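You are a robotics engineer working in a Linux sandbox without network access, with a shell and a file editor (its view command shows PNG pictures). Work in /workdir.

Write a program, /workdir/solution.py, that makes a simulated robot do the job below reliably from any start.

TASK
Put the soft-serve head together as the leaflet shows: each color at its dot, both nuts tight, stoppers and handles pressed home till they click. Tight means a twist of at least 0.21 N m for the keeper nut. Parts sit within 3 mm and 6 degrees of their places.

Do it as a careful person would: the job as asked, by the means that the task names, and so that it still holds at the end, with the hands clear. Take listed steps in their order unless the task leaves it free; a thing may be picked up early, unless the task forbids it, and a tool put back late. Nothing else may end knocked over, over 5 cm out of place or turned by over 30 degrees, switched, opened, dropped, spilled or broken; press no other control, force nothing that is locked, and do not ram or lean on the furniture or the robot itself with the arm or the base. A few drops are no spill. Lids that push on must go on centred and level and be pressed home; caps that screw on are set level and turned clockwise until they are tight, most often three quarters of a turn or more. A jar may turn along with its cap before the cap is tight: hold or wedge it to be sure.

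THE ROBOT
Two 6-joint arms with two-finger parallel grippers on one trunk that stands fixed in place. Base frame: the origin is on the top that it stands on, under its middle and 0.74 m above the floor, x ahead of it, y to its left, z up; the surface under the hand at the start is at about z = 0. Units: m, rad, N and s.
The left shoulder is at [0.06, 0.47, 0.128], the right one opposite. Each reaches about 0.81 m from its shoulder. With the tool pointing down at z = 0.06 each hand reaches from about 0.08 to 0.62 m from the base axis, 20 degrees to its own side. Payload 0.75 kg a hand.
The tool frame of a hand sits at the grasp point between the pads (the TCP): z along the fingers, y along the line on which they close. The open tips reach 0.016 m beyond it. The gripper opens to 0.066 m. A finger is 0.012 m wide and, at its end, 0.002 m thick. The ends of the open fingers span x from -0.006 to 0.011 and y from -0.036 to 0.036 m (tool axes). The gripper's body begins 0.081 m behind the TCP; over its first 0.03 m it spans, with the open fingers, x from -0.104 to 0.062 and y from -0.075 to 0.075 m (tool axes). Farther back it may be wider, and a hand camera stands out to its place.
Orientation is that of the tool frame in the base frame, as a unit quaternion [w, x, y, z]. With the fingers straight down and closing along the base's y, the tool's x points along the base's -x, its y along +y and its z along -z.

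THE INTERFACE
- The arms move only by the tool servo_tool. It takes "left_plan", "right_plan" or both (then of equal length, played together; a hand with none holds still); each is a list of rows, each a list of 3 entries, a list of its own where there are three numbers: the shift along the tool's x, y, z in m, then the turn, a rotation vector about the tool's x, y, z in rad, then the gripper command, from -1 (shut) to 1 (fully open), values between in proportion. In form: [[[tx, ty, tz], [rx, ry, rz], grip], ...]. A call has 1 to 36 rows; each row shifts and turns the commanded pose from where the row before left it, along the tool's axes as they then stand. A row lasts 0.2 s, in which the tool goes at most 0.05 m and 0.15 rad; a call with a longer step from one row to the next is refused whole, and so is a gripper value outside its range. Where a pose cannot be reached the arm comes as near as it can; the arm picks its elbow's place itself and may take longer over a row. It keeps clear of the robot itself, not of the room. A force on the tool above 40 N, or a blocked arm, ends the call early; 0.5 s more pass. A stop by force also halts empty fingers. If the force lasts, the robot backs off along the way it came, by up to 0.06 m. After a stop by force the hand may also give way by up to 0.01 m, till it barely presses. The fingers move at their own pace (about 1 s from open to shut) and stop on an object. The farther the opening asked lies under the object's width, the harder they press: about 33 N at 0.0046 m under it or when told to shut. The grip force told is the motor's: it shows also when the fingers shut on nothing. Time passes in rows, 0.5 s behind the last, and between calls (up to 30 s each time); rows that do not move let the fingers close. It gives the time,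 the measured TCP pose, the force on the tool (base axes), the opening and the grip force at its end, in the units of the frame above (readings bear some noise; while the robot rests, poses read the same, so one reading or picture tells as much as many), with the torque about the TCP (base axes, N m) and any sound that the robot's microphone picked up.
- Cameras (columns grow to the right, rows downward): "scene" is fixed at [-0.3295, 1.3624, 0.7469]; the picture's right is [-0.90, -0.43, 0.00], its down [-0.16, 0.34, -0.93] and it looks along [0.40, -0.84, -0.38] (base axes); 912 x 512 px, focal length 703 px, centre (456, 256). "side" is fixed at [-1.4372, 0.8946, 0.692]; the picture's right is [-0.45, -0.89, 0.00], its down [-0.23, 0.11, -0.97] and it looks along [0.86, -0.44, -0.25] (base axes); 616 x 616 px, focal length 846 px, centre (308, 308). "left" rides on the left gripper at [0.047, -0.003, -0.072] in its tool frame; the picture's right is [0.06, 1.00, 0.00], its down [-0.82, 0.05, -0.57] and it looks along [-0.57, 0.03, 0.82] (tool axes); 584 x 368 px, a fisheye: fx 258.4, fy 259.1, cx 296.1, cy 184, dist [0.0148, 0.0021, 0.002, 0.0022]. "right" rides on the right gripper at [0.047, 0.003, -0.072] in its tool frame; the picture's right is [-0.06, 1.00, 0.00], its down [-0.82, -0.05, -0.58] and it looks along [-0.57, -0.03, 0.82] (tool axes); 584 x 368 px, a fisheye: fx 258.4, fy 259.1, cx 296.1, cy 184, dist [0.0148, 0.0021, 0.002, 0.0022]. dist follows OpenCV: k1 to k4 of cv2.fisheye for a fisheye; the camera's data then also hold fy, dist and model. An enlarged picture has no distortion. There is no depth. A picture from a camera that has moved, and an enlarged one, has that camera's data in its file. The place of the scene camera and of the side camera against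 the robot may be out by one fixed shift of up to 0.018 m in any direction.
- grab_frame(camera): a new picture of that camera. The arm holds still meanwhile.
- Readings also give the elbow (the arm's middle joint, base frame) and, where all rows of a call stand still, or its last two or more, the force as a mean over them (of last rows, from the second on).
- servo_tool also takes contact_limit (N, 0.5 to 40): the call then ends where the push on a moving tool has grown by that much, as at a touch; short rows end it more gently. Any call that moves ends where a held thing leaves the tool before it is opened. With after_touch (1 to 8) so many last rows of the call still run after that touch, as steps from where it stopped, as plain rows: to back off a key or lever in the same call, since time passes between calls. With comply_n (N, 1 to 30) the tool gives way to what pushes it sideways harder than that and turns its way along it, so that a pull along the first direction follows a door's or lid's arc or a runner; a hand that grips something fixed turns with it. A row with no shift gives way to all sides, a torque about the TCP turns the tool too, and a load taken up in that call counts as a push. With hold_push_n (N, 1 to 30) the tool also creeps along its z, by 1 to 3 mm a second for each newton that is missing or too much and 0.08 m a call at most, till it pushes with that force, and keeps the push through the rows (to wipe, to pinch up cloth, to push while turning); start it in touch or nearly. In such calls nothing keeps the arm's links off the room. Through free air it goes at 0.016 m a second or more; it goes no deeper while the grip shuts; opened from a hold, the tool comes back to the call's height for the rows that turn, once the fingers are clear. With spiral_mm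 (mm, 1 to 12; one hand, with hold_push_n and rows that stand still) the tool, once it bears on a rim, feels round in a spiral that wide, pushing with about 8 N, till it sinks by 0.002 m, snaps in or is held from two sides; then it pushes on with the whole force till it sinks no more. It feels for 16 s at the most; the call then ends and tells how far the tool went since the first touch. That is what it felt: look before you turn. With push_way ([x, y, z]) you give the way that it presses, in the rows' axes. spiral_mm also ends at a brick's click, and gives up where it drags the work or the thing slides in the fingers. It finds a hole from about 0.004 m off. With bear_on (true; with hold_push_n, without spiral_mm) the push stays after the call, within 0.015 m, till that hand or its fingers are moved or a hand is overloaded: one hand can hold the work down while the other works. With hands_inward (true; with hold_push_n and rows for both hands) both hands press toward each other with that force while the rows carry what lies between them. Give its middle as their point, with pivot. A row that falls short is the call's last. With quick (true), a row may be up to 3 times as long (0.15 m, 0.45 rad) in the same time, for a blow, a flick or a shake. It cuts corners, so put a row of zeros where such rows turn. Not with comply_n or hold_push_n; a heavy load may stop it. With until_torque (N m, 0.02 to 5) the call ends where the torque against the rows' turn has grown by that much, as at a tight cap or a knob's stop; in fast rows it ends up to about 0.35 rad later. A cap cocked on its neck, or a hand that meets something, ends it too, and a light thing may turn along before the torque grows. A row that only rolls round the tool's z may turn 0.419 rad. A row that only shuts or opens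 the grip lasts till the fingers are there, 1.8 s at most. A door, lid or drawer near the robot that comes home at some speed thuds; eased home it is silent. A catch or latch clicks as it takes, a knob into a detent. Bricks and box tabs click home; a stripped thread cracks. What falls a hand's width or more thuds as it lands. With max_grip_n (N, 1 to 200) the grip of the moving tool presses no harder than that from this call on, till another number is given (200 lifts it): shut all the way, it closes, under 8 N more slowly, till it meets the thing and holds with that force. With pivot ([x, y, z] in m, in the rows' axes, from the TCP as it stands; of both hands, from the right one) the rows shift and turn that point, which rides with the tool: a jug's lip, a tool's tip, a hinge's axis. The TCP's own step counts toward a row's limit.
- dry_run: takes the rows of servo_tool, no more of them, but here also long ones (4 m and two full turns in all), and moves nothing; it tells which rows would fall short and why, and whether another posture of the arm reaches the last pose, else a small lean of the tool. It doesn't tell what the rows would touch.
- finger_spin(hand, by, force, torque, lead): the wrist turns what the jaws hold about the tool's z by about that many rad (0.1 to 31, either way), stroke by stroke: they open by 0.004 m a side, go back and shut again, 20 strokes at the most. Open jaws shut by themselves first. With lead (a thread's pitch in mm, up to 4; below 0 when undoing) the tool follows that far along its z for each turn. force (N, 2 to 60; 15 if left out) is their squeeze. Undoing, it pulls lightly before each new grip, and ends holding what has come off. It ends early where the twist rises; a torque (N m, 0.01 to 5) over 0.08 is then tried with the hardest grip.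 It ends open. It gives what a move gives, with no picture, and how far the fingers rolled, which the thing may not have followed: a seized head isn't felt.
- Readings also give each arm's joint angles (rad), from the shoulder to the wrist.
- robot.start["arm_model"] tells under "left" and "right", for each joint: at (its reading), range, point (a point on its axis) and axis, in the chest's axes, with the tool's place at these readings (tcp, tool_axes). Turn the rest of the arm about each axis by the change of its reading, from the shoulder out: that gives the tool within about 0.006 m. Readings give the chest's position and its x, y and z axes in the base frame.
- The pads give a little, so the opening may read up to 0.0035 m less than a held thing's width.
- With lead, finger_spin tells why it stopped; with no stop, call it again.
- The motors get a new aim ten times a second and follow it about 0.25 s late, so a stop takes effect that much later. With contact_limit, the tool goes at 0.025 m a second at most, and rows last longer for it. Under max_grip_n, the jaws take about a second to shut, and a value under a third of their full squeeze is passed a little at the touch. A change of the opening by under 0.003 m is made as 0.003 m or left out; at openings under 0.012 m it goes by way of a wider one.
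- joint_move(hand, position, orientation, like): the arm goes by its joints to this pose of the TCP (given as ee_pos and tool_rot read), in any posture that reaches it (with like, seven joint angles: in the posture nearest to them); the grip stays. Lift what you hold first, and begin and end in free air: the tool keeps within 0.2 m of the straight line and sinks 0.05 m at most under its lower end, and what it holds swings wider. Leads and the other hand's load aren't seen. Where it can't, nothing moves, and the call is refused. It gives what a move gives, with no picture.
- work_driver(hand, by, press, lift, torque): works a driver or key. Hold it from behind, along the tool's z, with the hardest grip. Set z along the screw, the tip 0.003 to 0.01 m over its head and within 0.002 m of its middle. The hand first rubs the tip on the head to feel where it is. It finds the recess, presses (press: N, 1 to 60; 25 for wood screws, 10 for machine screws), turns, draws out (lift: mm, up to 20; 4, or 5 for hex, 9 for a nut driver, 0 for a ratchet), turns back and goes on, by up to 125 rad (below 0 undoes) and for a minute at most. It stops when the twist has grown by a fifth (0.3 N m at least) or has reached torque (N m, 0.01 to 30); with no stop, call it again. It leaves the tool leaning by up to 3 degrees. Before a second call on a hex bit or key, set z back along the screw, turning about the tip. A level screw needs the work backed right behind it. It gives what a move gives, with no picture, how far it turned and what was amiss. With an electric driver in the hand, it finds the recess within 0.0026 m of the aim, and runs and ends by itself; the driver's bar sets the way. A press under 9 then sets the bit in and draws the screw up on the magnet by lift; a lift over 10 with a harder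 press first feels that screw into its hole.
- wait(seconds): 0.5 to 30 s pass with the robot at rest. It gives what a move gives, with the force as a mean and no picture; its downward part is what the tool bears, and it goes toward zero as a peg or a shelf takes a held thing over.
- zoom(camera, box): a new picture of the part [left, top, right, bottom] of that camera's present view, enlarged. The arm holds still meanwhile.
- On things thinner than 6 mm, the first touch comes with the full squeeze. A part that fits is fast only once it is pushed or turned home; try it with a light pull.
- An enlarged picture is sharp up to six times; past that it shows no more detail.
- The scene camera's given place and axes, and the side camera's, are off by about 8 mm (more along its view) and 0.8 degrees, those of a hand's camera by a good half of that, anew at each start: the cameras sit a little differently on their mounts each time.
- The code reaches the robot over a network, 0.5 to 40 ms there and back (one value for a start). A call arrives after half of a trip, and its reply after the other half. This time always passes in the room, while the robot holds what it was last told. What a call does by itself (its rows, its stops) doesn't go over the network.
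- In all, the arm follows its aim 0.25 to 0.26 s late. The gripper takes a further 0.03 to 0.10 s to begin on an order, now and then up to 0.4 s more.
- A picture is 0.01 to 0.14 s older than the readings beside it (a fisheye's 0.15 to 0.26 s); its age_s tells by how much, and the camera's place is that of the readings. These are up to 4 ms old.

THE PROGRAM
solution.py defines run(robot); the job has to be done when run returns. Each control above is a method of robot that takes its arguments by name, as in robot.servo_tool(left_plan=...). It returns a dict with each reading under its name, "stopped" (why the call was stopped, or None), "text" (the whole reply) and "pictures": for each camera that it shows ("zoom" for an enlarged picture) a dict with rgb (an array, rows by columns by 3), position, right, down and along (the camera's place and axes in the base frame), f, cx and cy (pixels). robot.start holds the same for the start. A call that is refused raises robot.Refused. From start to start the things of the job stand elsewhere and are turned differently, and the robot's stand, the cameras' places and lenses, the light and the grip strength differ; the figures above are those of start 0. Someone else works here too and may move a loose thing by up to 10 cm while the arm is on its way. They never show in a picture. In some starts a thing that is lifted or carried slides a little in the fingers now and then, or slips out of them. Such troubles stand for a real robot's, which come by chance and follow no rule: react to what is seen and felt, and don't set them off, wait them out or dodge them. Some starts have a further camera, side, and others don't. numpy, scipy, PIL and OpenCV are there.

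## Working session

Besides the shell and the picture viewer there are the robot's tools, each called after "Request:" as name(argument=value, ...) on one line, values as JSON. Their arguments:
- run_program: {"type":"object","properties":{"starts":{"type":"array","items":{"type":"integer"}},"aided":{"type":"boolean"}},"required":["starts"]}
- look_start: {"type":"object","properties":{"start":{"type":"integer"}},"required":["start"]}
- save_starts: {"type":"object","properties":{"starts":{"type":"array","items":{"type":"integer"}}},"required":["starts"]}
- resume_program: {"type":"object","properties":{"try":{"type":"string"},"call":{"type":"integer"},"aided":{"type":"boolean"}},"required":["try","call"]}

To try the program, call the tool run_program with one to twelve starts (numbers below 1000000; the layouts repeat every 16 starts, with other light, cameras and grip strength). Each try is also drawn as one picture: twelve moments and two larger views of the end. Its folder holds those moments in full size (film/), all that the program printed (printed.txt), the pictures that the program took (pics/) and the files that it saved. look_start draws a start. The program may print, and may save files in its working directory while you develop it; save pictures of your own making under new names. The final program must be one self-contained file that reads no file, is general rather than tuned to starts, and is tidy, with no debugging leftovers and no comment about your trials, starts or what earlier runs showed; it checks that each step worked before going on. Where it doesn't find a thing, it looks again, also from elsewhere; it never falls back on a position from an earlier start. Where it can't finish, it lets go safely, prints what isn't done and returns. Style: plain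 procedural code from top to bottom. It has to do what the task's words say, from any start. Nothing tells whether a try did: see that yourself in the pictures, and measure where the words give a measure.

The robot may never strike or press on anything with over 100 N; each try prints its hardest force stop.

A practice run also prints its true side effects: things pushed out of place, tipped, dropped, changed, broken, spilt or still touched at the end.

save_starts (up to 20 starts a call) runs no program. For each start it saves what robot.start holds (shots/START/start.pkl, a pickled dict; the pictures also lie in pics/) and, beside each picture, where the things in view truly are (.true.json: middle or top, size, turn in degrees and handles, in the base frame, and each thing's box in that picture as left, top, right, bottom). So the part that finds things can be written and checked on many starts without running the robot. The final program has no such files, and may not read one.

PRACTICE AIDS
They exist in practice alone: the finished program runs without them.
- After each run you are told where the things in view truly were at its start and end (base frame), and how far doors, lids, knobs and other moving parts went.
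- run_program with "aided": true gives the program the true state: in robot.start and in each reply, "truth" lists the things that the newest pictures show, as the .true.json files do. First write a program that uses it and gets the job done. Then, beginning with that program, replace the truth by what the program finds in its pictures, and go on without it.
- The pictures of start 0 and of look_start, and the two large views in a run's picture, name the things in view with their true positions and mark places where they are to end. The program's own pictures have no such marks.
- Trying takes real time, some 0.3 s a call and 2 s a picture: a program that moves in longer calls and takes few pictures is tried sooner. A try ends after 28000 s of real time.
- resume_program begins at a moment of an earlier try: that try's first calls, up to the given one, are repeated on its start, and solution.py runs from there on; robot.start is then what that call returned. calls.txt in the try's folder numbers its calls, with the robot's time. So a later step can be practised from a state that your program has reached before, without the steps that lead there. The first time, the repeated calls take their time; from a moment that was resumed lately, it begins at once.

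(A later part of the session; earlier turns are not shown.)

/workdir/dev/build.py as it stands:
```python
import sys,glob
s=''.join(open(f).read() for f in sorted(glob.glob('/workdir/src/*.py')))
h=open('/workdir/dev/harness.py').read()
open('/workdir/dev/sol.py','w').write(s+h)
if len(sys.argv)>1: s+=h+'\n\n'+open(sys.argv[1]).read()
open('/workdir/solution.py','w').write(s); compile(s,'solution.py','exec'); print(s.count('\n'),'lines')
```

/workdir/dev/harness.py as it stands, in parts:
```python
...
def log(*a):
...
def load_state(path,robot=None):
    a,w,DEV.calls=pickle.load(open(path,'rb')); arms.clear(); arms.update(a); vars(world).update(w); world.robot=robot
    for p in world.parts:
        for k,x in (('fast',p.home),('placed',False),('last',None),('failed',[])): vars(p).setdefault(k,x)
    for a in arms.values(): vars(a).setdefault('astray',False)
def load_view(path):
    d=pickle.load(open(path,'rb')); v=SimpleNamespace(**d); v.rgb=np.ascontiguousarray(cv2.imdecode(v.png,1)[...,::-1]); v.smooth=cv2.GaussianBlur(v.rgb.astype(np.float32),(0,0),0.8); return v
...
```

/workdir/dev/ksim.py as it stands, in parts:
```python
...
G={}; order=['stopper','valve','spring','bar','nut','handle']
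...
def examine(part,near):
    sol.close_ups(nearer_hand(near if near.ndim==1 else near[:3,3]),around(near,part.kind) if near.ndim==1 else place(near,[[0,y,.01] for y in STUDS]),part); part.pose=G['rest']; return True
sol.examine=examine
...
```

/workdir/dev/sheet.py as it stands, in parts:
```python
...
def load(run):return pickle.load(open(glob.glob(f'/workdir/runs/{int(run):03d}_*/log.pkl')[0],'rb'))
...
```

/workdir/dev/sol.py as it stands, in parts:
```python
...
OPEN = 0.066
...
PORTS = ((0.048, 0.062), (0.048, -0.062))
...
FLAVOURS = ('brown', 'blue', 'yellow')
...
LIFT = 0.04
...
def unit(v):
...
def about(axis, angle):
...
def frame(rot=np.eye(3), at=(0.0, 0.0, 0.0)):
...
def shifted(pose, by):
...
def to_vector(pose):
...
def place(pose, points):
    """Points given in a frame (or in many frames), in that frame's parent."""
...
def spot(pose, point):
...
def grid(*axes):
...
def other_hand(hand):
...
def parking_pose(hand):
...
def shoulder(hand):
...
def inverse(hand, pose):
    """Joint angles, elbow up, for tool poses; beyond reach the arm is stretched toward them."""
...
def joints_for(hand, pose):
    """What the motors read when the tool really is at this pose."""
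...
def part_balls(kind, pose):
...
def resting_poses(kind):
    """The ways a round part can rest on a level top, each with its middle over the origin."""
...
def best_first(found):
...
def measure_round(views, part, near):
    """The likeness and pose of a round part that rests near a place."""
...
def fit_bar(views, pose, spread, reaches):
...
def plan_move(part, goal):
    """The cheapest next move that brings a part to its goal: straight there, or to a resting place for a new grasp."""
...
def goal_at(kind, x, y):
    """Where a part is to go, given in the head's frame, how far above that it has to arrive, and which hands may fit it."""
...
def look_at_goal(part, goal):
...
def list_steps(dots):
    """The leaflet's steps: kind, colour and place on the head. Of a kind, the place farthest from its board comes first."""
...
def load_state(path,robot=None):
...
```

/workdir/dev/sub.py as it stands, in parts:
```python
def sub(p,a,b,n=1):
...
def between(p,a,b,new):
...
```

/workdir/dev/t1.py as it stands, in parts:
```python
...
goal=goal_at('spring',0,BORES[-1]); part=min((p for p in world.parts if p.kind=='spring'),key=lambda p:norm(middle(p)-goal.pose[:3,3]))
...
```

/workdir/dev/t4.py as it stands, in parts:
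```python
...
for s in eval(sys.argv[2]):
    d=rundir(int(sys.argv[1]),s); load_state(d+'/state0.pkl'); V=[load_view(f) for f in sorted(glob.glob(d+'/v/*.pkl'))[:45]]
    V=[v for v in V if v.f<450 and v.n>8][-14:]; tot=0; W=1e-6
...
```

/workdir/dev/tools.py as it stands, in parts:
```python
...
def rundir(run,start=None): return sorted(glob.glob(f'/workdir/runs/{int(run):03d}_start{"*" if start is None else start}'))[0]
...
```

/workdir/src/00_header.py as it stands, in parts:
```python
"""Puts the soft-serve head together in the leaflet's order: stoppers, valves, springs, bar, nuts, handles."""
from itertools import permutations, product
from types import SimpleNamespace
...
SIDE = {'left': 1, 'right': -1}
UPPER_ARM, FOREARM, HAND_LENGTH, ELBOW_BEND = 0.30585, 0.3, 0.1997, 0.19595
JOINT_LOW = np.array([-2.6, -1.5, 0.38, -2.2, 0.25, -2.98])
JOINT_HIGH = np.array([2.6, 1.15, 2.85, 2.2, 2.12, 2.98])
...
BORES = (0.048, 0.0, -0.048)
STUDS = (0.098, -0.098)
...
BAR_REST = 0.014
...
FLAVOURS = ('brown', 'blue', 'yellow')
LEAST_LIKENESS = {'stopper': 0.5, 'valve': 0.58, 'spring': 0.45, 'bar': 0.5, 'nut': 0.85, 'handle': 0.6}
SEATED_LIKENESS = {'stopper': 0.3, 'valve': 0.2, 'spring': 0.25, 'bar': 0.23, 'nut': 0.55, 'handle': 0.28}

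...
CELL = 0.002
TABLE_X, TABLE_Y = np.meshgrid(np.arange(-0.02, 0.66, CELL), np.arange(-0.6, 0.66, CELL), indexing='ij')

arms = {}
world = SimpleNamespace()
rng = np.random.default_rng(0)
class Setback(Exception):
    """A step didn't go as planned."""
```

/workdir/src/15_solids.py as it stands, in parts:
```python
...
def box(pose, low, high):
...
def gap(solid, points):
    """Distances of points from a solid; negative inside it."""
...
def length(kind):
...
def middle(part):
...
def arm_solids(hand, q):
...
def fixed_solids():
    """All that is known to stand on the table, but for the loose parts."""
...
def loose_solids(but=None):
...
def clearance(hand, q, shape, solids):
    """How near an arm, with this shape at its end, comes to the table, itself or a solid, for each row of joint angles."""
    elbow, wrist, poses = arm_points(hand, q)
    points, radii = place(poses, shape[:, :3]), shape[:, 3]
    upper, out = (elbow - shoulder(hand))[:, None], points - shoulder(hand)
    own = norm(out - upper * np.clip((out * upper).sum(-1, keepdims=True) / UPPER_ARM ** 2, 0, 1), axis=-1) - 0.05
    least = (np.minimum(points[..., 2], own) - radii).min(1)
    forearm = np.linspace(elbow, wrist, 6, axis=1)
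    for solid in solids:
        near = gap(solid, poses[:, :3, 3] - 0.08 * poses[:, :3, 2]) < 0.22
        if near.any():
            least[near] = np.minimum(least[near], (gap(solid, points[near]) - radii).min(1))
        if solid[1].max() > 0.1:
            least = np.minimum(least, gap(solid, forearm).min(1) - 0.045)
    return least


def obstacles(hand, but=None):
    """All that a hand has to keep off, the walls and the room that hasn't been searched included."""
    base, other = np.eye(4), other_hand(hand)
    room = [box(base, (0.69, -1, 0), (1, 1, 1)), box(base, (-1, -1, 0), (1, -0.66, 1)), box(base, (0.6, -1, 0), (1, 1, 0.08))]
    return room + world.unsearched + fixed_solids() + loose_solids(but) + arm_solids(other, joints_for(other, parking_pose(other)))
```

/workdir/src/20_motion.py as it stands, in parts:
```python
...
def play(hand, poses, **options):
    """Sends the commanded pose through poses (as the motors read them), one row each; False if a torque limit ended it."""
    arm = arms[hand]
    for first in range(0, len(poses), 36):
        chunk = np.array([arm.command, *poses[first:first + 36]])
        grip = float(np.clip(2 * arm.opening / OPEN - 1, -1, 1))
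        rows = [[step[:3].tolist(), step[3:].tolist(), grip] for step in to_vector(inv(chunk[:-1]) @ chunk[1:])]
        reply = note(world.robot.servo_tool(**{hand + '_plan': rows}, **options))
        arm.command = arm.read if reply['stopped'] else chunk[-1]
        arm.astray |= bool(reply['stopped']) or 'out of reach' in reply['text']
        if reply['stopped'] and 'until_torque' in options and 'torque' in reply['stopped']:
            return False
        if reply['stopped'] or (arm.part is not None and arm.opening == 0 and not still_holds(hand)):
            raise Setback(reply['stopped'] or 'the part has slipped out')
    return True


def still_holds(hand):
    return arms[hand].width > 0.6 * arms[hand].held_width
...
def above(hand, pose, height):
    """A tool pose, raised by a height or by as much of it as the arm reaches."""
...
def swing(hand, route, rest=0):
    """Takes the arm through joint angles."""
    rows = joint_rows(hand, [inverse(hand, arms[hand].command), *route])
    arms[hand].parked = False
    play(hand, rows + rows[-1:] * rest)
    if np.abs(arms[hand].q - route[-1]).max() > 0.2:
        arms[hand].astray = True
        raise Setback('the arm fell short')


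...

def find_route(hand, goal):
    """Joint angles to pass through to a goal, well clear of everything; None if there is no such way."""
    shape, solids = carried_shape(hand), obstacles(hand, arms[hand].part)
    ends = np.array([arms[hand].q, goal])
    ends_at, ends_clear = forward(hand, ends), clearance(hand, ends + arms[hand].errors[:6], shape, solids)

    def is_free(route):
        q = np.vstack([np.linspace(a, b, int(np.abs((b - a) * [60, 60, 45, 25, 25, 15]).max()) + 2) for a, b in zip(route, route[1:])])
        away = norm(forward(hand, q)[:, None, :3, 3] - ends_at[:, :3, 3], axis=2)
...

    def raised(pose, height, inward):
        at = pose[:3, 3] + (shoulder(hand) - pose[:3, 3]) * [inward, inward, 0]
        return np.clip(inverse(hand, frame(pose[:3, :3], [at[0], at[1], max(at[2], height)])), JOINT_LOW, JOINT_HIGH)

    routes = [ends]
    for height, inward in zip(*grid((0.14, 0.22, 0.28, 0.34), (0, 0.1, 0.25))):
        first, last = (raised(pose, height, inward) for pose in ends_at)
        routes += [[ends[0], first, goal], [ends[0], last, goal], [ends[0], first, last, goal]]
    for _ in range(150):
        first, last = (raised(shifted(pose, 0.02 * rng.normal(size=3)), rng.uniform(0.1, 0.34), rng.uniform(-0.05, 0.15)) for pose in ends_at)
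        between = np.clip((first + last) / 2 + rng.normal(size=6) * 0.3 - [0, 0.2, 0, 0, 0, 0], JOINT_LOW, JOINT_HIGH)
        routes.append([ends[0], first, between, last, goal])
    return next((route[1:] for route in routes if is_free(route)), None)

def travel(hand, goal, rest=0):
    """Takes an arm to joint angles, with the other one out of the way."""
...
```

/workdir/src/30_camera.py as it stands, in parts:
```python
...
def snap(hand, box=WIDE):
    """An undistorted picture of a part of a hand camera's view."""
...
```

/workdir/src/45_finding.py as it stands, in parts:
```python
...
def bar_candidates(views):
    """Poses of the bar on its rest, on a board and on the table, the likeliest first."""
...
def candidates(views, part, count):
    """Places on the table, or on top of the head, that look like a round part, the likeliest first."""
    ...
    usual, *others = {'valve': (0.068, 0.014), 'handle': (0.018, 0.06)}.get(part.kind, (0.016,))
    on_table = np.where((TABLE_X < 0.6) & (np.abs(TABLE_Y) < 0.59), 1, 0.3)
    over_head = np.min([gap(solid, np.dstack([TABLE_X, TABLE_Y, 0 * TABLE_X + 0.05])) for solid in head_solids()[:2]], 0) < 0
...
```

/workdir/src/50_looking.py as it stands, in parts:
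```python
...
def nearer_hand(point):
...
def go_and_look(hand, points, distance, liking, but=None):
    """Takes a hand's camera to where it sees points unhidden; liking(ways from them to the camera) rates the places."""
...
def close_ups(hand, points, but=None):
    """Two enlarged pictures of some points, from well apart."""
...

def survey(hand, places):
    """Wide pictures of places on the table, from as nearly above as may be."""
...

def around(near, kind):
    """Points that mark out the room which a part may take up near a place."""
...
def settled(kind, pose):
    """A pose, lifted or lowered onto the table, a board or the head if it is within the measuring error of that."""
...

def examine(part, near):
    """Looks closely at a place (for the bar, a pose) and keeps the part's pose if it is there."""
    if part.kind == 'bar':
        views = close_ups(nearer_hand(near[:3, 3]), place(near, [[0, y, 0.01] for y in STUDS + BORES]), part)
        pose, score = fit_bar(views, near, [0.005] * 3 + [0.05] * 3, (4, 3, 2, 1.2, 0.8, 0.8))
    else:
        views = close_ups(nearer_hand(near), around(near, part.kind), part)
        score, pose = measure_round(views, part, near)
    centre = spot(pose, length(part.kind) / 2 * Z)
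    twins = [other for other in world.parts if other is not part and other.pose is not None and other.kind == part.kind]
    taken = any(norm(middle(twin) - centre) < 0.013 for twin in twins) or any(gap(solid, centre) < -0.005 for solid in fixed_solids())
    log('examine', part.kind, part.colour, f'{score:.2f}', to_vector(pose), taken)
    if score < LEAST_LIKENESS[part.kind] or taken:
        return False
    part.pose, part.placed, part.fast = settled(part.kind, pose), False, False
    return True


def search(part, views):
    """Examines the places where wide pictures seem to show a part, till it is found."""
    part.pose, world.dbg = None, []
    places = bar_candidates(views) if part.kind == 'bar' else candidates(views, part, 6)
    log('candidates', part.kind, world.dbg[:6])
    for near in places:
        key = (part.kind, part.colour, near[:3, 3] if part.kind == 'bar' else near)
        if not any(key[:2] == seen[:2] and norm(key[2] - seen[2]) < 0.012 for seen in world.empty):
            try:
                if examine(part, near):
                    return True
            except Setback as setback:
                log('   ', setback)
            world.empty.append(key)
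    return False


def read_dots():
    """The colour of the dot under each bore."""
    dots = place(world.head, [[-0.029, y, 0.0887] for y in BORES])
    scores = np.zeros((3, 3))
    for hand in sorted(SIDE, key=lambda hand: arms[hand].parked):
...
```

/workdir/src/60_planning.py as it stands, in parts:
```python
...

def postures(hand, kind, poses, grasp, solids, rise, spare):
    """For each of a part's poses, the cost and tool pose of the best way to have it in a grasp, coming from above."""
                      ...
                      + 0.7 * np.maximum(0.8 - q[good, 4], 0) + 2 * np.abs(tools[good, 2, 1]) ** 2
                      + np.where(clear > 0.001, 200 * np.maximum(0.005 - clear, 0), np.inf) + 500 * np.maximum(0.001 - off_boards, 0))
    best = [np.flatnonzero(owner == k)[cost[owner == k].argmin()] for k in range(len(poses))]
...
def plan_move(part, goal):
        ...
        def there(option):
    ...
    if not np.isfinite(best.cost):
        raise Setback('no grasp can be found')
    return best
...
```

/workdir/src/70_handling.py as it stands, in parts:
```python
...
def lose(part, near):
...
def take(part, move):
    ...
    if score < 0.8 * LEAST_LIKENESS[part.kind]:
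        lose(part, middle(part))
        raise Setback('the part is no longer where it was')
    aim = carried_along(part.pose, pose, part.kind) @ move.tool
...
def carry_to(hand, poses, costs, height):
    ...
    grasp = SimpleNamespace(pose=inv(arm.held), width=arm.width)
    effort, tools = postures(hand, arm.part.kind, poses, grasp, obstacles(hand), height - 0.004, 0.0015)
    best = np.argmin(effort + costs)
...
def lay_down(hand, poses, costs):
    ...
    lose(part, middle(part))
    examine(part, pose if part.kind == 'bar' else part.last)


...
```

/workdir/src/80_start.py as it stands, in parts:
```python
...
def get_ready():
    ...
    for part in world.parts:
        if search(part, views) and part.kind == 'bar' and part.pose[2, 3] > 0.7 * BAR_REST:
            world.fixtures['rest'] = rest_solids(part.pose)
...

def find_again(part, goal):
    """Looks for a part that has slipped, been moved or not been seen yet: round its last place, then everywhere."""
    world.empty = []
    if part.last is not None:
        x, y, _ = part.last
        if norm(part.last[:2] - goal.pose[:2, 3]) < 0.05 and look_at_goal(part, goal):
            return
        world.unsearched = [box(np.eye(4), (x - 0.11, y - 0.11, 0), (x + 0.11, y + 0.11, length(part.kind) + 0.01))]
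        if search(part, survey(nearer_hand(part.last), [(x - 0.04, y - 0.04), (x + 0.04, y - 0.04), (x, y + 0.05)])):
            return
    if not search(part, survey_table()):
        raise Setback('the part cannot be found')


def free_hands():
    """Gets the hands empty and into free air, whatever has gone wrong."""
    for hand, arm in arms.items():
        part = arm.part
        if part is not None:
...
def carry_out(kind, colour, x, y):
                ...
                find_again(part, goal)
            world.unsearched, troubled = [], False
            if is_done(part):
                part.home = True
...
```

```bash
cd /workdir && sed -n '110,250p' src/30_camera.py; cat dev/sub.py; cat dev/tfit.py | head -20
```

```text
        for _ in range(4):
            miss = misses(step)
            slope = np.stack([(misses(step + 1e-6 * way) - miss) / 1e-6 for way in np.eye(len(step))], 1)
            weight = 1 / (1 + (miss / (0.2 * reach)) ** 2) / (0.5 * reach) ** 2
            step = step - np.linalg.solve(slope.T * weight @ slope + np.diag(pull), slope.T @ (weight * miss) + pull * step)
        pose = start @ from_vector(step[:6])
    return pose, (np.abs(misses(step)) < 0.4 * reaches[-1]).sum() / max(count, 20)


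def circle_outline(centre, radius, count):
    """A level circle whose normals point to its middle."""
    angle = np.arange(count) * 2 * np.pi / count
    radial = np.stack([np.cos(angle), np.sin(angle), 0 * angle], 1)
    return np.stack([centre + radius * radial, np.cross(Z, radial), -radial])


def line_outline(start, end, outward, count):
    points = np.array(start) + np.linspace(0.04, 0.96, count)[:, None] * np.subtract(end, start)
    return np.stack(np.broadcast_arrays(points, unit(np.subtract(end, start)), outward))


# ---------------------------------------------------------------- the head, and calibration on it

def head_outline(view, pose):
    pieces = [circle_outline([0, y, HEAD_TOP], 0.0144, 30) for y in BORES]
    pieces += [circle_outline([x, y, LEDGE_TOP], 0.0063, 16) for x, y in PORTS]
    for side in (1, -1):
        y = 0.112 * side
        pieces += [line_outline([-0.028, y, HEAD_TOP], [0.028, y, HEAD_TOP], side * Y, 12),
                   line_outline([0.033, y, LEDGE_TOP], [0.066, y, LEDGE_TOP], side * Y, 8)]
    for x, z in ((-0.028, HEAD_TOP), (0.028, HEAD_TOP), (0.066, LEDGE_TOP)):
        pieces.append(line_outline([x, -0.112, z], [x, 0.112, z], np.sign(x) * X, 30))
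    return np.concatenate(pieces, 1)


def match_head(view):
    """The head's rough pose, from a template of its white top with the dark bores."""
    cell = 0.002
    x, y = np.meshgrid(np.arange(0.05, 0.68, cell), np.arange(-0.42, 0.42, cell), indexing='ij')
    top = sample(view.smooth.min(2), project(view, np.stack([x, y, 0 * x + HEAD_TOP], -1)), 100.0)
    a, b = np.meshgrid(*[np.arange(-65, 66) * cell] * 2, indexing='ij')
    best = (-1, None)
    for yaw in np.radians(np.arange(-45, 46, 3)):
        u, v = a * np.cos(yaw) + b * np.sin(yaw), b * np.cos(yaw) - a * np.sin(yaw)
        holes = np.any([np.hypot(u, v - y) < 0.0144 for y in BORES], 0)
        white = (np.abs(u - 0.019) < 0.047) & (np.abs(v) < 0.112) & ~holes
        template = np.zeros(a.shape)
        for region, weight in ((white, 1), (holes, -0.6), ((np.abs(u - 0.025) < 0.053) & (np.abs(v) < 0.124) & ~white & ~holes, -0.4)):
            template[region] = weight / region.sum()
        score = cv2.filter2D(top, -1, template.astype(np.float32))
        at = np.unravel_index(score.argmax(), score.shape)
        if score[at] > best[0]:
            best = (score[at], upright(x[at], y[at], 0, yaw))
    return best[1]


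def sight_head(view, guesses):
    """Measures the head's pose in a picture and keeps it for the calibration."""
    spread = [0.03] * 3 + [0.1] * 3
    pose, share = max((fit_outline([view], head_outline, guess, spread, (10, 7, 5, 3, 2, 2), signed=True)
                       for guess in guesses), key=lambda fit: fit[1])
    if share < 0.55:
        return False
    world.sightings.append((view.hand, view.q, inv(view.camera) @ pose))
    return True


def calibrate():
    """Finds the head's pose and both arms' errors that explain all sightings of the head."""
    def unpack(x):
        return upright(x[0], x[1], 0, x[2]), dict(zip(SIDE, x[3:].reshape(2, -1) * ERROR_SIZE))

    def misses(x):
        head, errors = unpack(x)
        out = [x[3:]]
        for hand in SIDE:
            mine = [sighting for sighting in world.sightings if sighting[0] == hand]
            if mine:
                q, seen = np.array([s[1] for s in mine]), np.array([s[2] for s in mine])
                top = frame(at=HEAD_TOP * Z)
                miss = to_vector(inv(head @ top) @ true_pose(hand, q, errors[hand]) @ camera_mount(hand, errors[hand]) @ seen @ top)
                out.append((miss / [0.0003, 0.0003, 0.0004, 0.003, 0.003, 0.0015]).ravel())
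        return np.concatenate(out)

    yaw = np.arctan2(world.head[1, 0], world.head[0, 0])
    start = np.r_[world.head[:2, 3], yaw, np.concatenate([arms[hand].errors / ERROR_SIZE for hand in SIDE])]
    world.head, errors = unpack(least_squares(misses, start, loss='soft_l1', f_scale=2.0, x_scale='jac').x)
    for hand in SIDE:
        arms[hand].errors = errors[hand]


def viewing_poses(target, distance, heading, lean, roll):
    """Tool poses whose camera has the target in the free part of its view."""
    rot = hand_pose(np.zeros(3), heading, lean)[..., :3, :3] @ about(Z, roll)
    sight = rot @ unit(np.array([-0.15, 0, 1]))
    return frame(rot, target - np.asarray(distance)[..., None] * sight - rot @ [0.047, 0, -0.072])


def heading_to(hand, point):
    away = np.asarray(point)[:2] - shoulder(hand)[:2]
    return np.arctan2(away[1], away[0])


def learn_arm(hand):
    """Looks at the head from very different postures, to learn where the tool and its camera really are."""
    greys = [np.full((1, 3), 128.0)]
    for distance, aside, lean, roll in ((0.33, 0.0, 0.6, 0.0), (0.24, -0.5, 0.45, 1.2), (0.22, 0.0, 0.35, 2.5),
                                        (0.22, 0.7, 0.7, 1.0), (0.20, 0.0, 0.3, -0.2), (0.22, -0.7, 0.7, -1.0),
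                                        (0.23, 0.0, 0.4, -2.5), (0.30, 0.4, 0.9, -0.9)):
        target = spot(world.head, [0.015, 0, HEAD_TOP])
        poses = viewing_poses(target, distance, heading_to(hand, target) + aside, lean + np.arange(0, 0.5, 0.05), roll)
        q = joints_for(hand, poses)
        usable = np.flatnonzero((joint_room(q) > 0.05) & (poses[:, 2, 3] > 0.205))
        if len(usable):
            swing(hand, [q[usable[0]]], rest=2)
            view = snap(hand)
            pixels = view.smooth[:300:6, ::6].reshape(-1, 3)
            greys.append(pixels[(pixels.min(1) > 60) & (pixels.max(1) < 235) & (pixels.min(1) > 0.7 * pixels.max(1))])
            known = sum(sighting[0] == hand for sighting in world.sightings) > 3
            if (known and sight_head(view, [world.head])) or sight_head(view, [match_head(view), world.head]):
                calibrate()
    greys = np.vstack(greys)
    arms[hand].grey = np.median(greys / greys.mean(1, keepdims=True), 0).astype(np.float32)
    return sum(sighting[0] == hand for sighting in world.sightings) >= 4


def begin(robot):
    world.robot, world.sightings, world.head = robot, [], upright(0.34, 0.02)
    world.fixtures, world.parts, world.empty, world.unsearched = {}, [], [], []
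    for hand in SIDE:
        arms[hand] = SimpleNamespace(errors=np.zeros(len(ERROR_SIZE)), opening=OPEN, lens=robot.start['pictures'][hand],
                                     part=None, held=None, parked=False, astray=False)
    note(robot.start)
    for arm in arms.values():
        axes = np.array([arm.lens[key] for key in ('right', 'down', 'along')]).T
        arm.mount = inv(arm.read) @ frame(Rotation.from_matrix(axes).as_matrix(), arm.lens['position'])
        arm.command = arm.read
def sub(p,a,b,n=1):
    p='/workdir/src/'+p if '/' not in p else p
    s=open(p).read(); assert s.count(a)>=1,(p,a); assert n==0 or s.count(a)==n,(p,a,s.count(a)); open(p,'w').write(s.replace(a,b))
def between(p,a,b,new):
    p='/workdir/src/'+p if '/' not in p else p
    s=open(p).read(); i=s.index(a); j=s.index(b,i+1) if b else len(s); open(p,'w').write(s[:i]+new+s[j:])
from tools import *
import time
from layouts import layout
COL={'chocolate':'brown','twist':'blue','vanilla':'yellow','prime':'red','keeper':'black','return':'coil'}
def mkpart(name): w=name.split(); return SimpleNamespace(kind=w[-1],colour=COL[w[0]],pose=None)
def dataset(s):
    run=7 if s==8 else 8
    load_state(rundir(run,s)+'/state.pkl'); V=views(run,s)
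    if s==6: V=[v for v in V if v.hand=='left']
    for v in V: v.camera=camera_of(v)
    for hand in SIDE:
        S=[v for v in V if v.hand==hand and v.tag=='cal']
        if not S: continue
        px=np.concatenate([v.smooth[:300:6,::6].reshape(-1,3) for v in S]); px=px[(px.min(1)>60)&(px.max(1)<235)&(px.min(1)>.7*px.max(1))]
        arms[hand].grey=np.median(px/px.mean(1,keepdims=True),0)
    G={}
    for v in V:
        if isinstance(v.tag,tuple): G.setdefault((v.tag[0],tuple(v.tag[1])),[]).append(v)
    return V,G
def draw(v,kind,pose):
```

```bash
cd /workdir && cp -r src src_bak7 && cat > dev/e1.py <<'E'
from sub import *
# own body, back of the table
sub('15_solids.py',"/ UPPER_ARM ** 2, 0, 1), axis=-1) - 0.05","/ UPPER_ARM ** 2, 0, 1), axis=-1) - 0.093")
between('15_solids.py','def obstacles(',None,'''def obstacles(hand, but=None):
    """All that a hand has to keep off: the walls too, and the stores at the back unless a part has to be fetched from there."""
    base, other = np.eye(4), other_hand(hand)
    room = [box(base, (world.head[0, 3] + 0.41, -1, 0), (1, 1, 1)), box(base, (-1, -1, 0), (1, -0.66, 1))]
    stores = [] if world.at_back else [box(base, (TABLE_BACK, -1, 0), (1, 1, 0.08))]
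    return room + stores + world.unsearched + fixed_solids() + loose_solids(but) + arm_solids(other, joints_for(other, parking_pose(other)))
''')
sub('00_header.py',"np.meshgrid(np.arange(-0.02, 0.66, CELL), np.arange(-0.6, 0.66, CELL), indexing='ij')\n",
 "np.meshgrid(np.arange(-0.06, 0.72, CELL), np.arange(-0.62, 0.68, CELL), indexing='ij')\nTABLE_BACK = 0.6\n")
sub('45_finding.py',"(TABLE_X < 0.6)","(TABLE_X < TABLE_BACK)")
sub('30_camera.py',"world.fixtures, world.parts, world.empty, world.unsearched = {}, [], [], []","world.fixtures, world.parts, world.examined, world.unsearched, world.at_back = {}, [], {}, [], False")
# falling short
sub('20_motion.py',"""            raise Setback(reply['stopped'] or 'the part has slipped out')
""","""            raise Setback(reply['stopped'] or 'the part has slipped out')
        if np.abs(inverse(hand, arm.command) - arm.q).max() > 0.2:
            arm.command, arm.astray = arm.read, True
            raise Setback('the arm fell short')
""")
sub('20_motion.py',"""    if np.abs(arms[hand].q - route[-1]).max() > 0.2:
        arms[hand].astray = True
        raise Setback('the arm fell short')
""","")
between('20_motion.py',"    def raised(pose, height, inward):","def travel(",'''    def raised(pose, height, inward):
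        at = pose[:3, 3] + (shoulder(hand) - pose[:3, 3]) * [inward, inward, 0]
        return well_inside(inverse(hand, frame(pose[:3, :3], [at[0], at[1], max(at[2], height)])))

    routes = [ends]
    for height, inward in zip(*grid((0.14, 0.22, 0.28, 0.34), (0, 0.1, 0.25))):
        first, last = (raised(pose, height, inward) for pose in ends_at)
        routes += [[ends[0], first, goal], [ends[0], last, goal], [ends[0], first, last, goal]]
    return next((route[1:] for route in routes if is_free(route)), None) if plain else ...


''')
between('20_motion.py',"    return next((route[1:] for route in routes if is_free(route)), None) if plain","def travel(",'''    route = next(filter(is_free, routes), None)
    route = grow_route(ends, is_free) if route is None else route
    return None if route is None else route[1:]


''')
sub('20_motion.py',"def find_route(hand, goal):",'''def well_inside(q):
    """Joint angles kept off the ends of their ranges, and off the stretched arm."""
    return np.clip(q, JOINT_LOW + [0.1, 0.1, 0.2, 0.1, 0.1, 0.05], JOINT_HIGH - 0.05)


def grow_route(ends, is_free):
    """Lets random paths grow, mostly upward, from both ends of a route till two of them can be joined."""
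    trees = [[ends[0]]], [[ends[1]]]
    for k in range(500):
        own, others = trees[k % 2], trees[1 - k % 2]
        path = own[int(len(own) * rng.random() ** 2)]
        q = well_inside(path[-1] + rng.uniform(0.2, 1) * rng.normal([0, -0.3, 0.15, 0, 0, 0], [0.15, 0.15, 0.25, 0.25, 0.3, 0.4]))
        if is_free([path[-1], q]):
            own.append(path + [q])
            mate = others[rng.integers(len(others))]
            if is_free([q, mate[-1]]):
                return (own[-1] + mate[::-1])[::1 - 2 * (k % 2)]
    return None


def find_route(hand, goal):''')
# leniency once the part is held
sub('60_planning.py',"def postures(hand, kind, poses, grasp, solids, rise, spare):","def postures(hand, kind, poses, grasp, solids, rise, spare, least=0.001):")
sub('60_planning.py',"np.where(clear > 0.001, 200","np.where(clear > least, 200")
sub('70_handling.py',"height - 0.004, 0.0015)","height - 0.004, 0.0015, least=-0.001)")
# searching
sub('00_header.py',"""LEAST_LIKENESS = {'stopper': 0.5, 'valve': 0.58, 'spring': 0.45, 'bar': 0.5, 'nut': 0.85, 'handle': 0.6}
""","""# How like a part a thing has to look: beyond doubt, at the least, and half hidden in its seat
SURE_LIKENESS = {'stopper': 0.6, 'valve': 0.65, 'spring': 0.55, 'bar': 0.65, 'nut': 1.15, 'handle': 0.7}
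LEAST_LIKENESS = {'stopper': 0.5, 'valve': 0.55, 'spring': 0.45, 'bar': 0.5, 'nut': 0.85, 'handle': 0.55}
""")
between('50_looking.py',"def survey(hand, places):","def around(",'''def survey(hand, places, way=Z):
    """Wide pictures of places on the table, from above or from another way."""
    views = []
    for x, y in places:
        go_and_look(hand, np.array([[x, y, 0.01]]), 0.38, lambda ways: -1.5 * np.arccos(ways @ unit(way)))
        views.append(snap(hand))
    return views


def survey_table(way=Z):
    places = np.array([(0.2, 0.02), (0.14, 0.24), (0.28, 0.42), (0.46, 0.42), (0.36, 0.24), (0.48, 0.17), (0.44, 0.0)])
    return [view for hand in sorted(SIDE, key=lambda hand: arms[hand].parked) for view in survey(hand, places * [1, SIDE[hand]], way)]


''')
between('50_looking.py',"def examine(part, near):","def read_dots(",'''def examine(part, near):
    """The likeness and pose of a part, from a close look at a place or, for the bar, a pose."""
    if part.kind == 'bar':
        views = close_ups(nearer_hand(near[:3, 3]), place(near, [[0, y, 0.01] for y in STUDS + BORES]), part)
        pose, score = fit_bar(views, near, [0.005] * 3 + [0.05] * 3, (4, 3, 2, 1.2, 0.8, 0.8))
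    else:
        views = close_ups(nearer_hand(near), around(near, part.kind), part)
        score, pose = measure_round(views, part, near)
    log('examine', part.kind, part.colour, f'{score:.2f}', to_vector(pose), not is_vacant(part, pose))
    return score, settled(part.kind, pose)


def is_vacant(part, pose):
    """Whether a part's place is taken neither by a fixture nor by another of its kind."""
    centre = spot(pose, length(part.kind) / 2 * Z)
    twins = [other for other in world.parts if other is not part and other.pose is not None and other.kind == part.kind]
    core = centre - 0.005 * Z * (part.kind == 'nut')
    return all(norm(middle(twin) - centre) > 0.013 for twin in twins) and all(gap(solid, core) > -0.005 for solid in fixed_solids())


def search(part, views):
    """Examines the places where wide pictures seem to show a part, and keeps the best pose; True if that is beyond doubt."""
    part.pose, part.placed, part.fast, world.dbg = None, False, False, []
    examined, best = world.examined.setdefault((part.kind, part.colour), []), (LEAST_LIKENESS[part.kind], None)
    places = bar_candidates(views) if part.kind == 'bar' else candidates(views, part, 6)
    log('candidates', part.kind, world.dbg[:6])
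    for near in places:
        at = near[:3, 3] if part.kind == 'bar' else near
        if all(norm(at - seen) > 0.012 for seen, _, _ in examined):
            with suppress(Setback):
                examined.append((at, *examine(part, near)))
        best = best_first([best] + [(score, pose) for _, score, pose in examined if is_vacant(part, pose)])[0]
        if best[0] > SURE_LIKENESS[part.kind]:
            break
    part.pose = best[1]
    return best[0] > SURE_LIKENESS[part.kind]


''')
sub('00_header.py',"from itertools import","from contextlib import suppress\nfrom itertools import")
sub('70_handling.py',"""    examine(part, pose if part.kind == 'bar' else part.last)
""","""    score, pose = examine(part, pose if part.kind == 'bar' else part.last)
    if score > LEAST_LIKENESS[part.kind]:
        part.pose = pose
""")
sub('80_start.py',"""        if search(part, views) and part.kind == 'bar' and part.pose[2, 3] > 0.7 * BAR_REST:""","""        search(part, views)
        if part.kind == 'bar' and part.pose is not None and part.pose[2, 3] > 0.7 * BAR_REST:""")
between('80_start.py',"def find_again(","def free_hands(",'''def find_again(part, goal):
    """Looks for a part that has slipped, been moved or not been seen yet: round its last place, then everywhere, then aslant."""
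    world.examined = {}
    if part.last is not None:
        x, y, _ = part.last
        if norm(part.last[:2] - goal.pose[:2, 3]) < 0.05 and look_at_goal(part, goal):
            return
        world.unsearched = [box(np.eye(4), (x - 0.11, y - 0.11, 0), (x + 0.11, y + 0.11, length(part.kind) + 0.01))]
        if search(part, survey(nearer_hand(part.last), [(x - 0.04, y - 0.04), (x + 0.04, y - 0.04), (x, y + 0.05)])):
            return
    search(part, survey_table())
    if part.pose is None:
        search(part, survey_table(about(Z, rng.uniform(-np.pi, np.pi)) @ (Z + 0.7 * X)))
    if part.pose is None:
        raise Setback('the part cannot be found')


''')
sub('80_start.py',"            world.unsearched, troubled = [], False\n","            world.unsearched, world.at_back, troubled = [], middle(part)[0] > TABLE_BACK - 0.05, False\n")
sub('60_planning.py',"""        raise Setback('no grasp can be found')""","""        lose(part, middle(part))
        raise Setback('no grasp can be found')""")
sub('/workdir/dev/harness.py',"    for a in arms.values(): vars(a).setdefault('astray',False)","    for a in arms.values(): vars(a).setdefault('astray',False)\n    vars(world).setdefault('at_back',False); vars(world).setdefault('examined',{})")
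sub('/workdir/dev/ksim.py',"part.pose=G['rest']; return True","return 2,G['rest']")
E
PYTHONPATH=dev python3 dev/e1.py && python3 dev/build.py exp/full.py && cd dev && python3 t1.py | tail -12 | cut -c1-260 && python3 - <<'E'
import pickle,glob,numpy as np,collections
M=collections.defaultdict(list)
for d in glob.glob('/workdir/runs/02[23]_*'):
    for h,c,q,f,t,fn,ast,n,*_ in pickle.load(open(d+'/rec.pkl','rb')): M[fn].append(np.abs(c-q).max())
for k,v in M.items(): print(k,len(v),np.sort(v)[-6:].round(2))
E
```

```text
2072 lines
1.1428564685212135 [-0.71  1.03  0.45 -0.25  1.79 -1.1 ] clear by height [2, 5, 9, 14, 14, 15, 28, 43, 58, 65] [0.12, 0.07, -0.18, -0.18, -0.18]
  nearest [0.407 0.099 0.056] [0.008  0.096  0.0405] 0.009301443149903126
  route [[-0.82, -0.06, 1.52, 0.03, 1.52, 0.22], [-0.78, -0.15, 1.59, 0.25, 1.39, 0.31], [-0.71, 1.03, 0.45, -0.25, 1.79, -1.1]] 0.748929500579834
1.504239574887062 [-0.55  1.02  0.65 -0.76  1.7   1.87] clear by height [5, 10, 12, 12, 12, 21, 35, 50, 66, 74] [0.09, 0.13, 0.14, -0.18, -0.18]
  nearest [0.407 0.099 0.056] [0.008  0.096  0.0405] 0.012843045616536496
  route [[-0.77, -0.02, 1.61, -0.04, 1.56, 0.42], [-0.5, 0.6, 0.78, -0.62, 1.37, 2.01], [-0.55, 1.02, 0.65, -0.76, 1.7, 1.87]] 0.8374593257904053
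1.5686138452366682 [-0.71  1.01  0.47 -0.25  1.78  2.03] clear by height [1, 6, 11, 15, 16, 19, 32, 47, 62, 67] [0.14, 0.09, -0.18, -0.18, -0.18]
  nearest [0.407 0.099 0.056] [0.008  0.096  0.0405] 0.011149877941463885
  route [[-0.9, -0.08, 1.45, 0.16, 1.3, 0.11], [-0.85, -0.09, 1.35, 0.06, 1.47, 0.12], [-0.72, 0.76, 0.58, 0.12, 2.03, 2.41], [-0.71, 1.01, 0.47, -0.25, 1.78, 2.03]] 0.9070432186126709
2.8924484733376037 [-0.65  1.04  0.46 -0.43  1.8   1.89] clear by height [2, 11, 14, 16, 15, 20, 33, 48, 63, 65] [0.12, 0.08, -0.18, -0.18, -0.18]
  nearest [0.407 0.099 0.056] [0.008  0.096  0.0405] 0.014598418912907498
  route [[-0.77, -0.17, 1.9, -0.24, 0.96, -0.25], [-0.48, 0.8, 0.58, -0.54, 1.57, 1.71], [-0.65, 1.04, 0.46, -0.43, 1.8, 1.89]] 1.1055448055267334
learn_arm 384 [0.04 0.04 0.04 0.04 0.04 0.04]
move_freely 3290 [0.12 0.12 0.13 0.13 0.18 0.38]
lower_onto 4194 [0.63 0.68 0.71 0.76 0.79 0.84]
take 432 [0.08 0.1  0.1  0.1  0.12 0.14]
rise 920 [0.22 0.23 0.25 0.36 0.37 0.4 ]
sink 4219 [0.08 0.08 0.08 0.08 0.1  0.1 ]
fit 530 [0.06 0.06 0.06 0.06 0.06 0.07]
let_go 384 [0.07 0.08 0.08 0.08 0.1  0.12]
carry_out 46 [0.21 0.21 0.21 0.21 0.23 0.26]
tighten 989 [0.12 0.12 0.12 0.13 0.13 0.14]
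grip_anew 1404 [0.14 0.14 0.14 0.14 0.14 0.14]
line_up 500 [0.12 0.13 0.13 0.13 0.14 0.14]
free_hands 61 [0.07 0.07 0.08 0.38 0.78 0.84]
withdraw 4 [0.17 0.19 0.21 0.21]
```

```bash
cd /workdir/dev && python3 - <<'E'
import pickle,glob,numpy as np,collections
for d in sorted(glob.glob('/workdir/runs/02[23]_*')):
    last=-9
    for h,c,q,f,t,fn,ast,n,*_ in pickle.load(open(d+'/rec.pkl','rb')):
        if np.abs(c-q).max()>.15:
            if n>last+4: print(d[-11:],n,h[0],fn,q.round(2),(c-q).round(2),int(ast))
            last=n
E
```

```text
022_start32 898 r lower_onto [ 0.27 -0.32  2.69 -0.59  0.47 -2.09] [ 0.01  0.08  0.04 -0.17 -0.09  0.19] 1
022_start37 1739 r move_freely [-0.22 -0.56  1.63  0.02  2.07  0.08] [ 0.02  0.18 -0.13  0.   -0.05 -0.1 ] 0
022_start38 618 l rise [-1.59  1.01  0.51  0.02  1.38 -0.04] [-0.01  0.03 -0.16  0.    0.08 -0.01] 0
022_start47 287 r rise [0.76 0.79 0.41 0.39 2.06 1.44] [-0.01  0.08 -0.19  0.02  0.09  0.04] 0
023_start48 823 r lower_onto [ 0.27 -0.32  2.69 -0.61  0.47 -2.06] [ 0.01  0.08  0.03 -0.16 -0.08  0.19] 1
023_start49 409 l move_freely [-0.47  1.2   0.27 -0.81  1.98  1.63] [-0.08 -0.18  0.38  0.05 -0.28  0.25] 1
```

```bash
cd /workdir && PYTHONPATH=dev python3 - <<'E'
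from sub import *
sub('20_motion.py',"if np.abs(inverse(hand, arm.command) - arm.q).max() > 0.2:","if np.abs((inverse(hand, arm.command) - arm.q) * [1, 1, 0.6, 1, 1, 1]).max() > 0.24:")
E
python3 dev/build.py exp/full.py; cd dev; cat > trand.py <<'E'
"""Random displacements of a part (as after a drop or a move): is there a plan, and a route?  trand.py seed starts n"""
from tfit import *
R=np.random.default_rng(int(sys.argv[1])); n=0; bad=0; hard=0; t0=time.time(); order=['stopper','valve','spring','bar','nut','handle']
for s in eval(sys.argv[2]):
  for k in range(int(sys.argv[3])):
    load_state(rundir(23,s)+'/state0.pkl'); world.unsearched=[]
    kind=['handle','stopper','spring','nut','valve'][k%5]
    same=[p for p in world.parts if p.kind==kind]; part=same[R.integers(len(same))]
    for kd,c,(x,y) in list_steps(FLAVOURS):
        if order.index(kd)<order.index(kind):
            p=[p for p in world.parts if p.kind==kd and p.colour==c and not p.home][0]; p.pose=goal_at(kd,x,y).pose; p.home=True
    others=fixed_solids()+loose_solids(part); at0=middle(part)[:2]
    while True:
        P=[p for p in resting_poses(kind) if abs(p[2,2])<.1]
        pose=frame() if (kind in('nut','spring') and R.random()<.5) else P[R.integers(len(P))]
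        t=R.random()**2*.8; at=at0*(1-t)+t*world.head[:2,3]+R.normal(size=2)*.085
        pose=shifted(pose,[*at,0]); 
        if any(gap(world.fixtures[h][0],np.array([*at,.004]))<-.001 for h in SIDE if h in world.fixtures): pose=shifted(pose,.0085*Z)
        B=part_balls(kind,pose)
        d=min((gap(x,B[:,:3])-B[:,3]).min() for x in others if x[1][2]>.0041 or x[2])
        if d>0 and at[0]>-.04 and min((gap(x,B[:,:3])-B[:,3]).min() for x in others)>-.002: break
    part.pose=pose; x,y=PORTS[0] if kind=='stopper' else (0,STUDS[1]) if kind=='nut' else (0,0); world.at_back=middle(part)[0]>.55
    near=min(others,key=lambda x:(gap(x,B[:,:3])-B[:,3]).min() if x[1][2]>.0041 or x[2] else 9); mid=middle(part); r=1
    try:
        m=plan_move(part,goal_at(kind,x,y)); c=m.cost; a=arms[m.hand]; a.q=joints_for(m.hand,parking_pose(m.hand)); a.opening=a.width=min(m.grasp.width+.022,OPEN)
        r=find_route(m.hand,joints_for(m.hand,above(m.hand,m.tool,LIFT)))
    except Setback: c=np.inf
    n+=1; bad+=np.isinf(c) or r is None; hard+=8<c<99
    if c>8 or r is None: print(s,kind,f'{c:.1f} d={d*1000:.0f}',(mid*1000).round(),'in head',(spot(inv(world.head),mid)*1000).round()[:2],pose[:2,2].round(1),(near[1]*1000).round(),'NOROUTE'*(r is None),flush=True)
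print(n,bad,hard,time.time()-t0)
E
(OMP_NUM_THREADS=1 python3 trand.py 1 "[48,49,50,51,52,53]" 15 > /tmp/r1.txt 2>&1 &  OMP_NUM_THREADS=1 python3 trand.py 2 "[55,56,57,60,61,63]" 15 > /tmp/r2.txt 2>&1; wait); cat /tmp/r1.txt /tmp/r2.txt | cut -c1-150
```

```text
2072 lines
Still running in the background as job /tmp/bash_jobs.1000/e530efbfb46d (pid 2061).
```

```bash
cat /tmp/r1.txt /tmp/r2.txt | cut -c1-150
```

```text
48 stopper inf d=0 [ 267. -244.   18.] in head [ -66. -244.] [-1.  0.] [10. 10. 14.] 
48 valve inf d=2 [454. 193.  14.] in head [120. 194.] [0.3 1. ] [11. 11. 14.] 
50 valve inf d=5 [432. 250.  14.] in head [158. 200.] [-1.  0.] [18. 18. 14.] 
50 nut 9.6 d=101 [ 122. -233.   13.] in head [-154. -283.] [-0.3 -1. ] [10. 10. 14.] 
51 nut 9.7 d=58 [ 157. -313.   13.] in head [-166. -316.] [-0.8 -0.6] [110. 110.   6.] 
51 stopper inf d=1 [269.  53.   9.] in head [-53.  51.] [-0.6  0.8] [11. 11. 14.] 
90 4 2 841.5580732822418
55 nut 10.9 d=5 [ 331. -230.   22.] in head [   7. -226.] [0.3 1. ] [ 5.  5. 10.] 
55 nut 9.7 d=51 [ 244. -159.   13.] in head [ -80. -156.] [1.  0.3] [10. 10. 14.] 
56 valve inf d=13 [383. 178.  14.] in head [104. 225.] [-0.8  0.6] [18. 18. 14.] 
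57 valve inf d=31 [450.  58.  14.] in head [123. 104.] [-0. -1.] [ 8. 96. 40.] 
61 valve inf d=5 [371. 190.  14.] in head [ 41. 140.] [-1.  -0.3] [ 28. 112.  55.] 
63 nut 9.6 d=95 [ 269. -535.   13.] in head [ -64. -535.] [-0.6 -0.8] [110. 110.   6.] 
90 3 3 827.1471347808838
```

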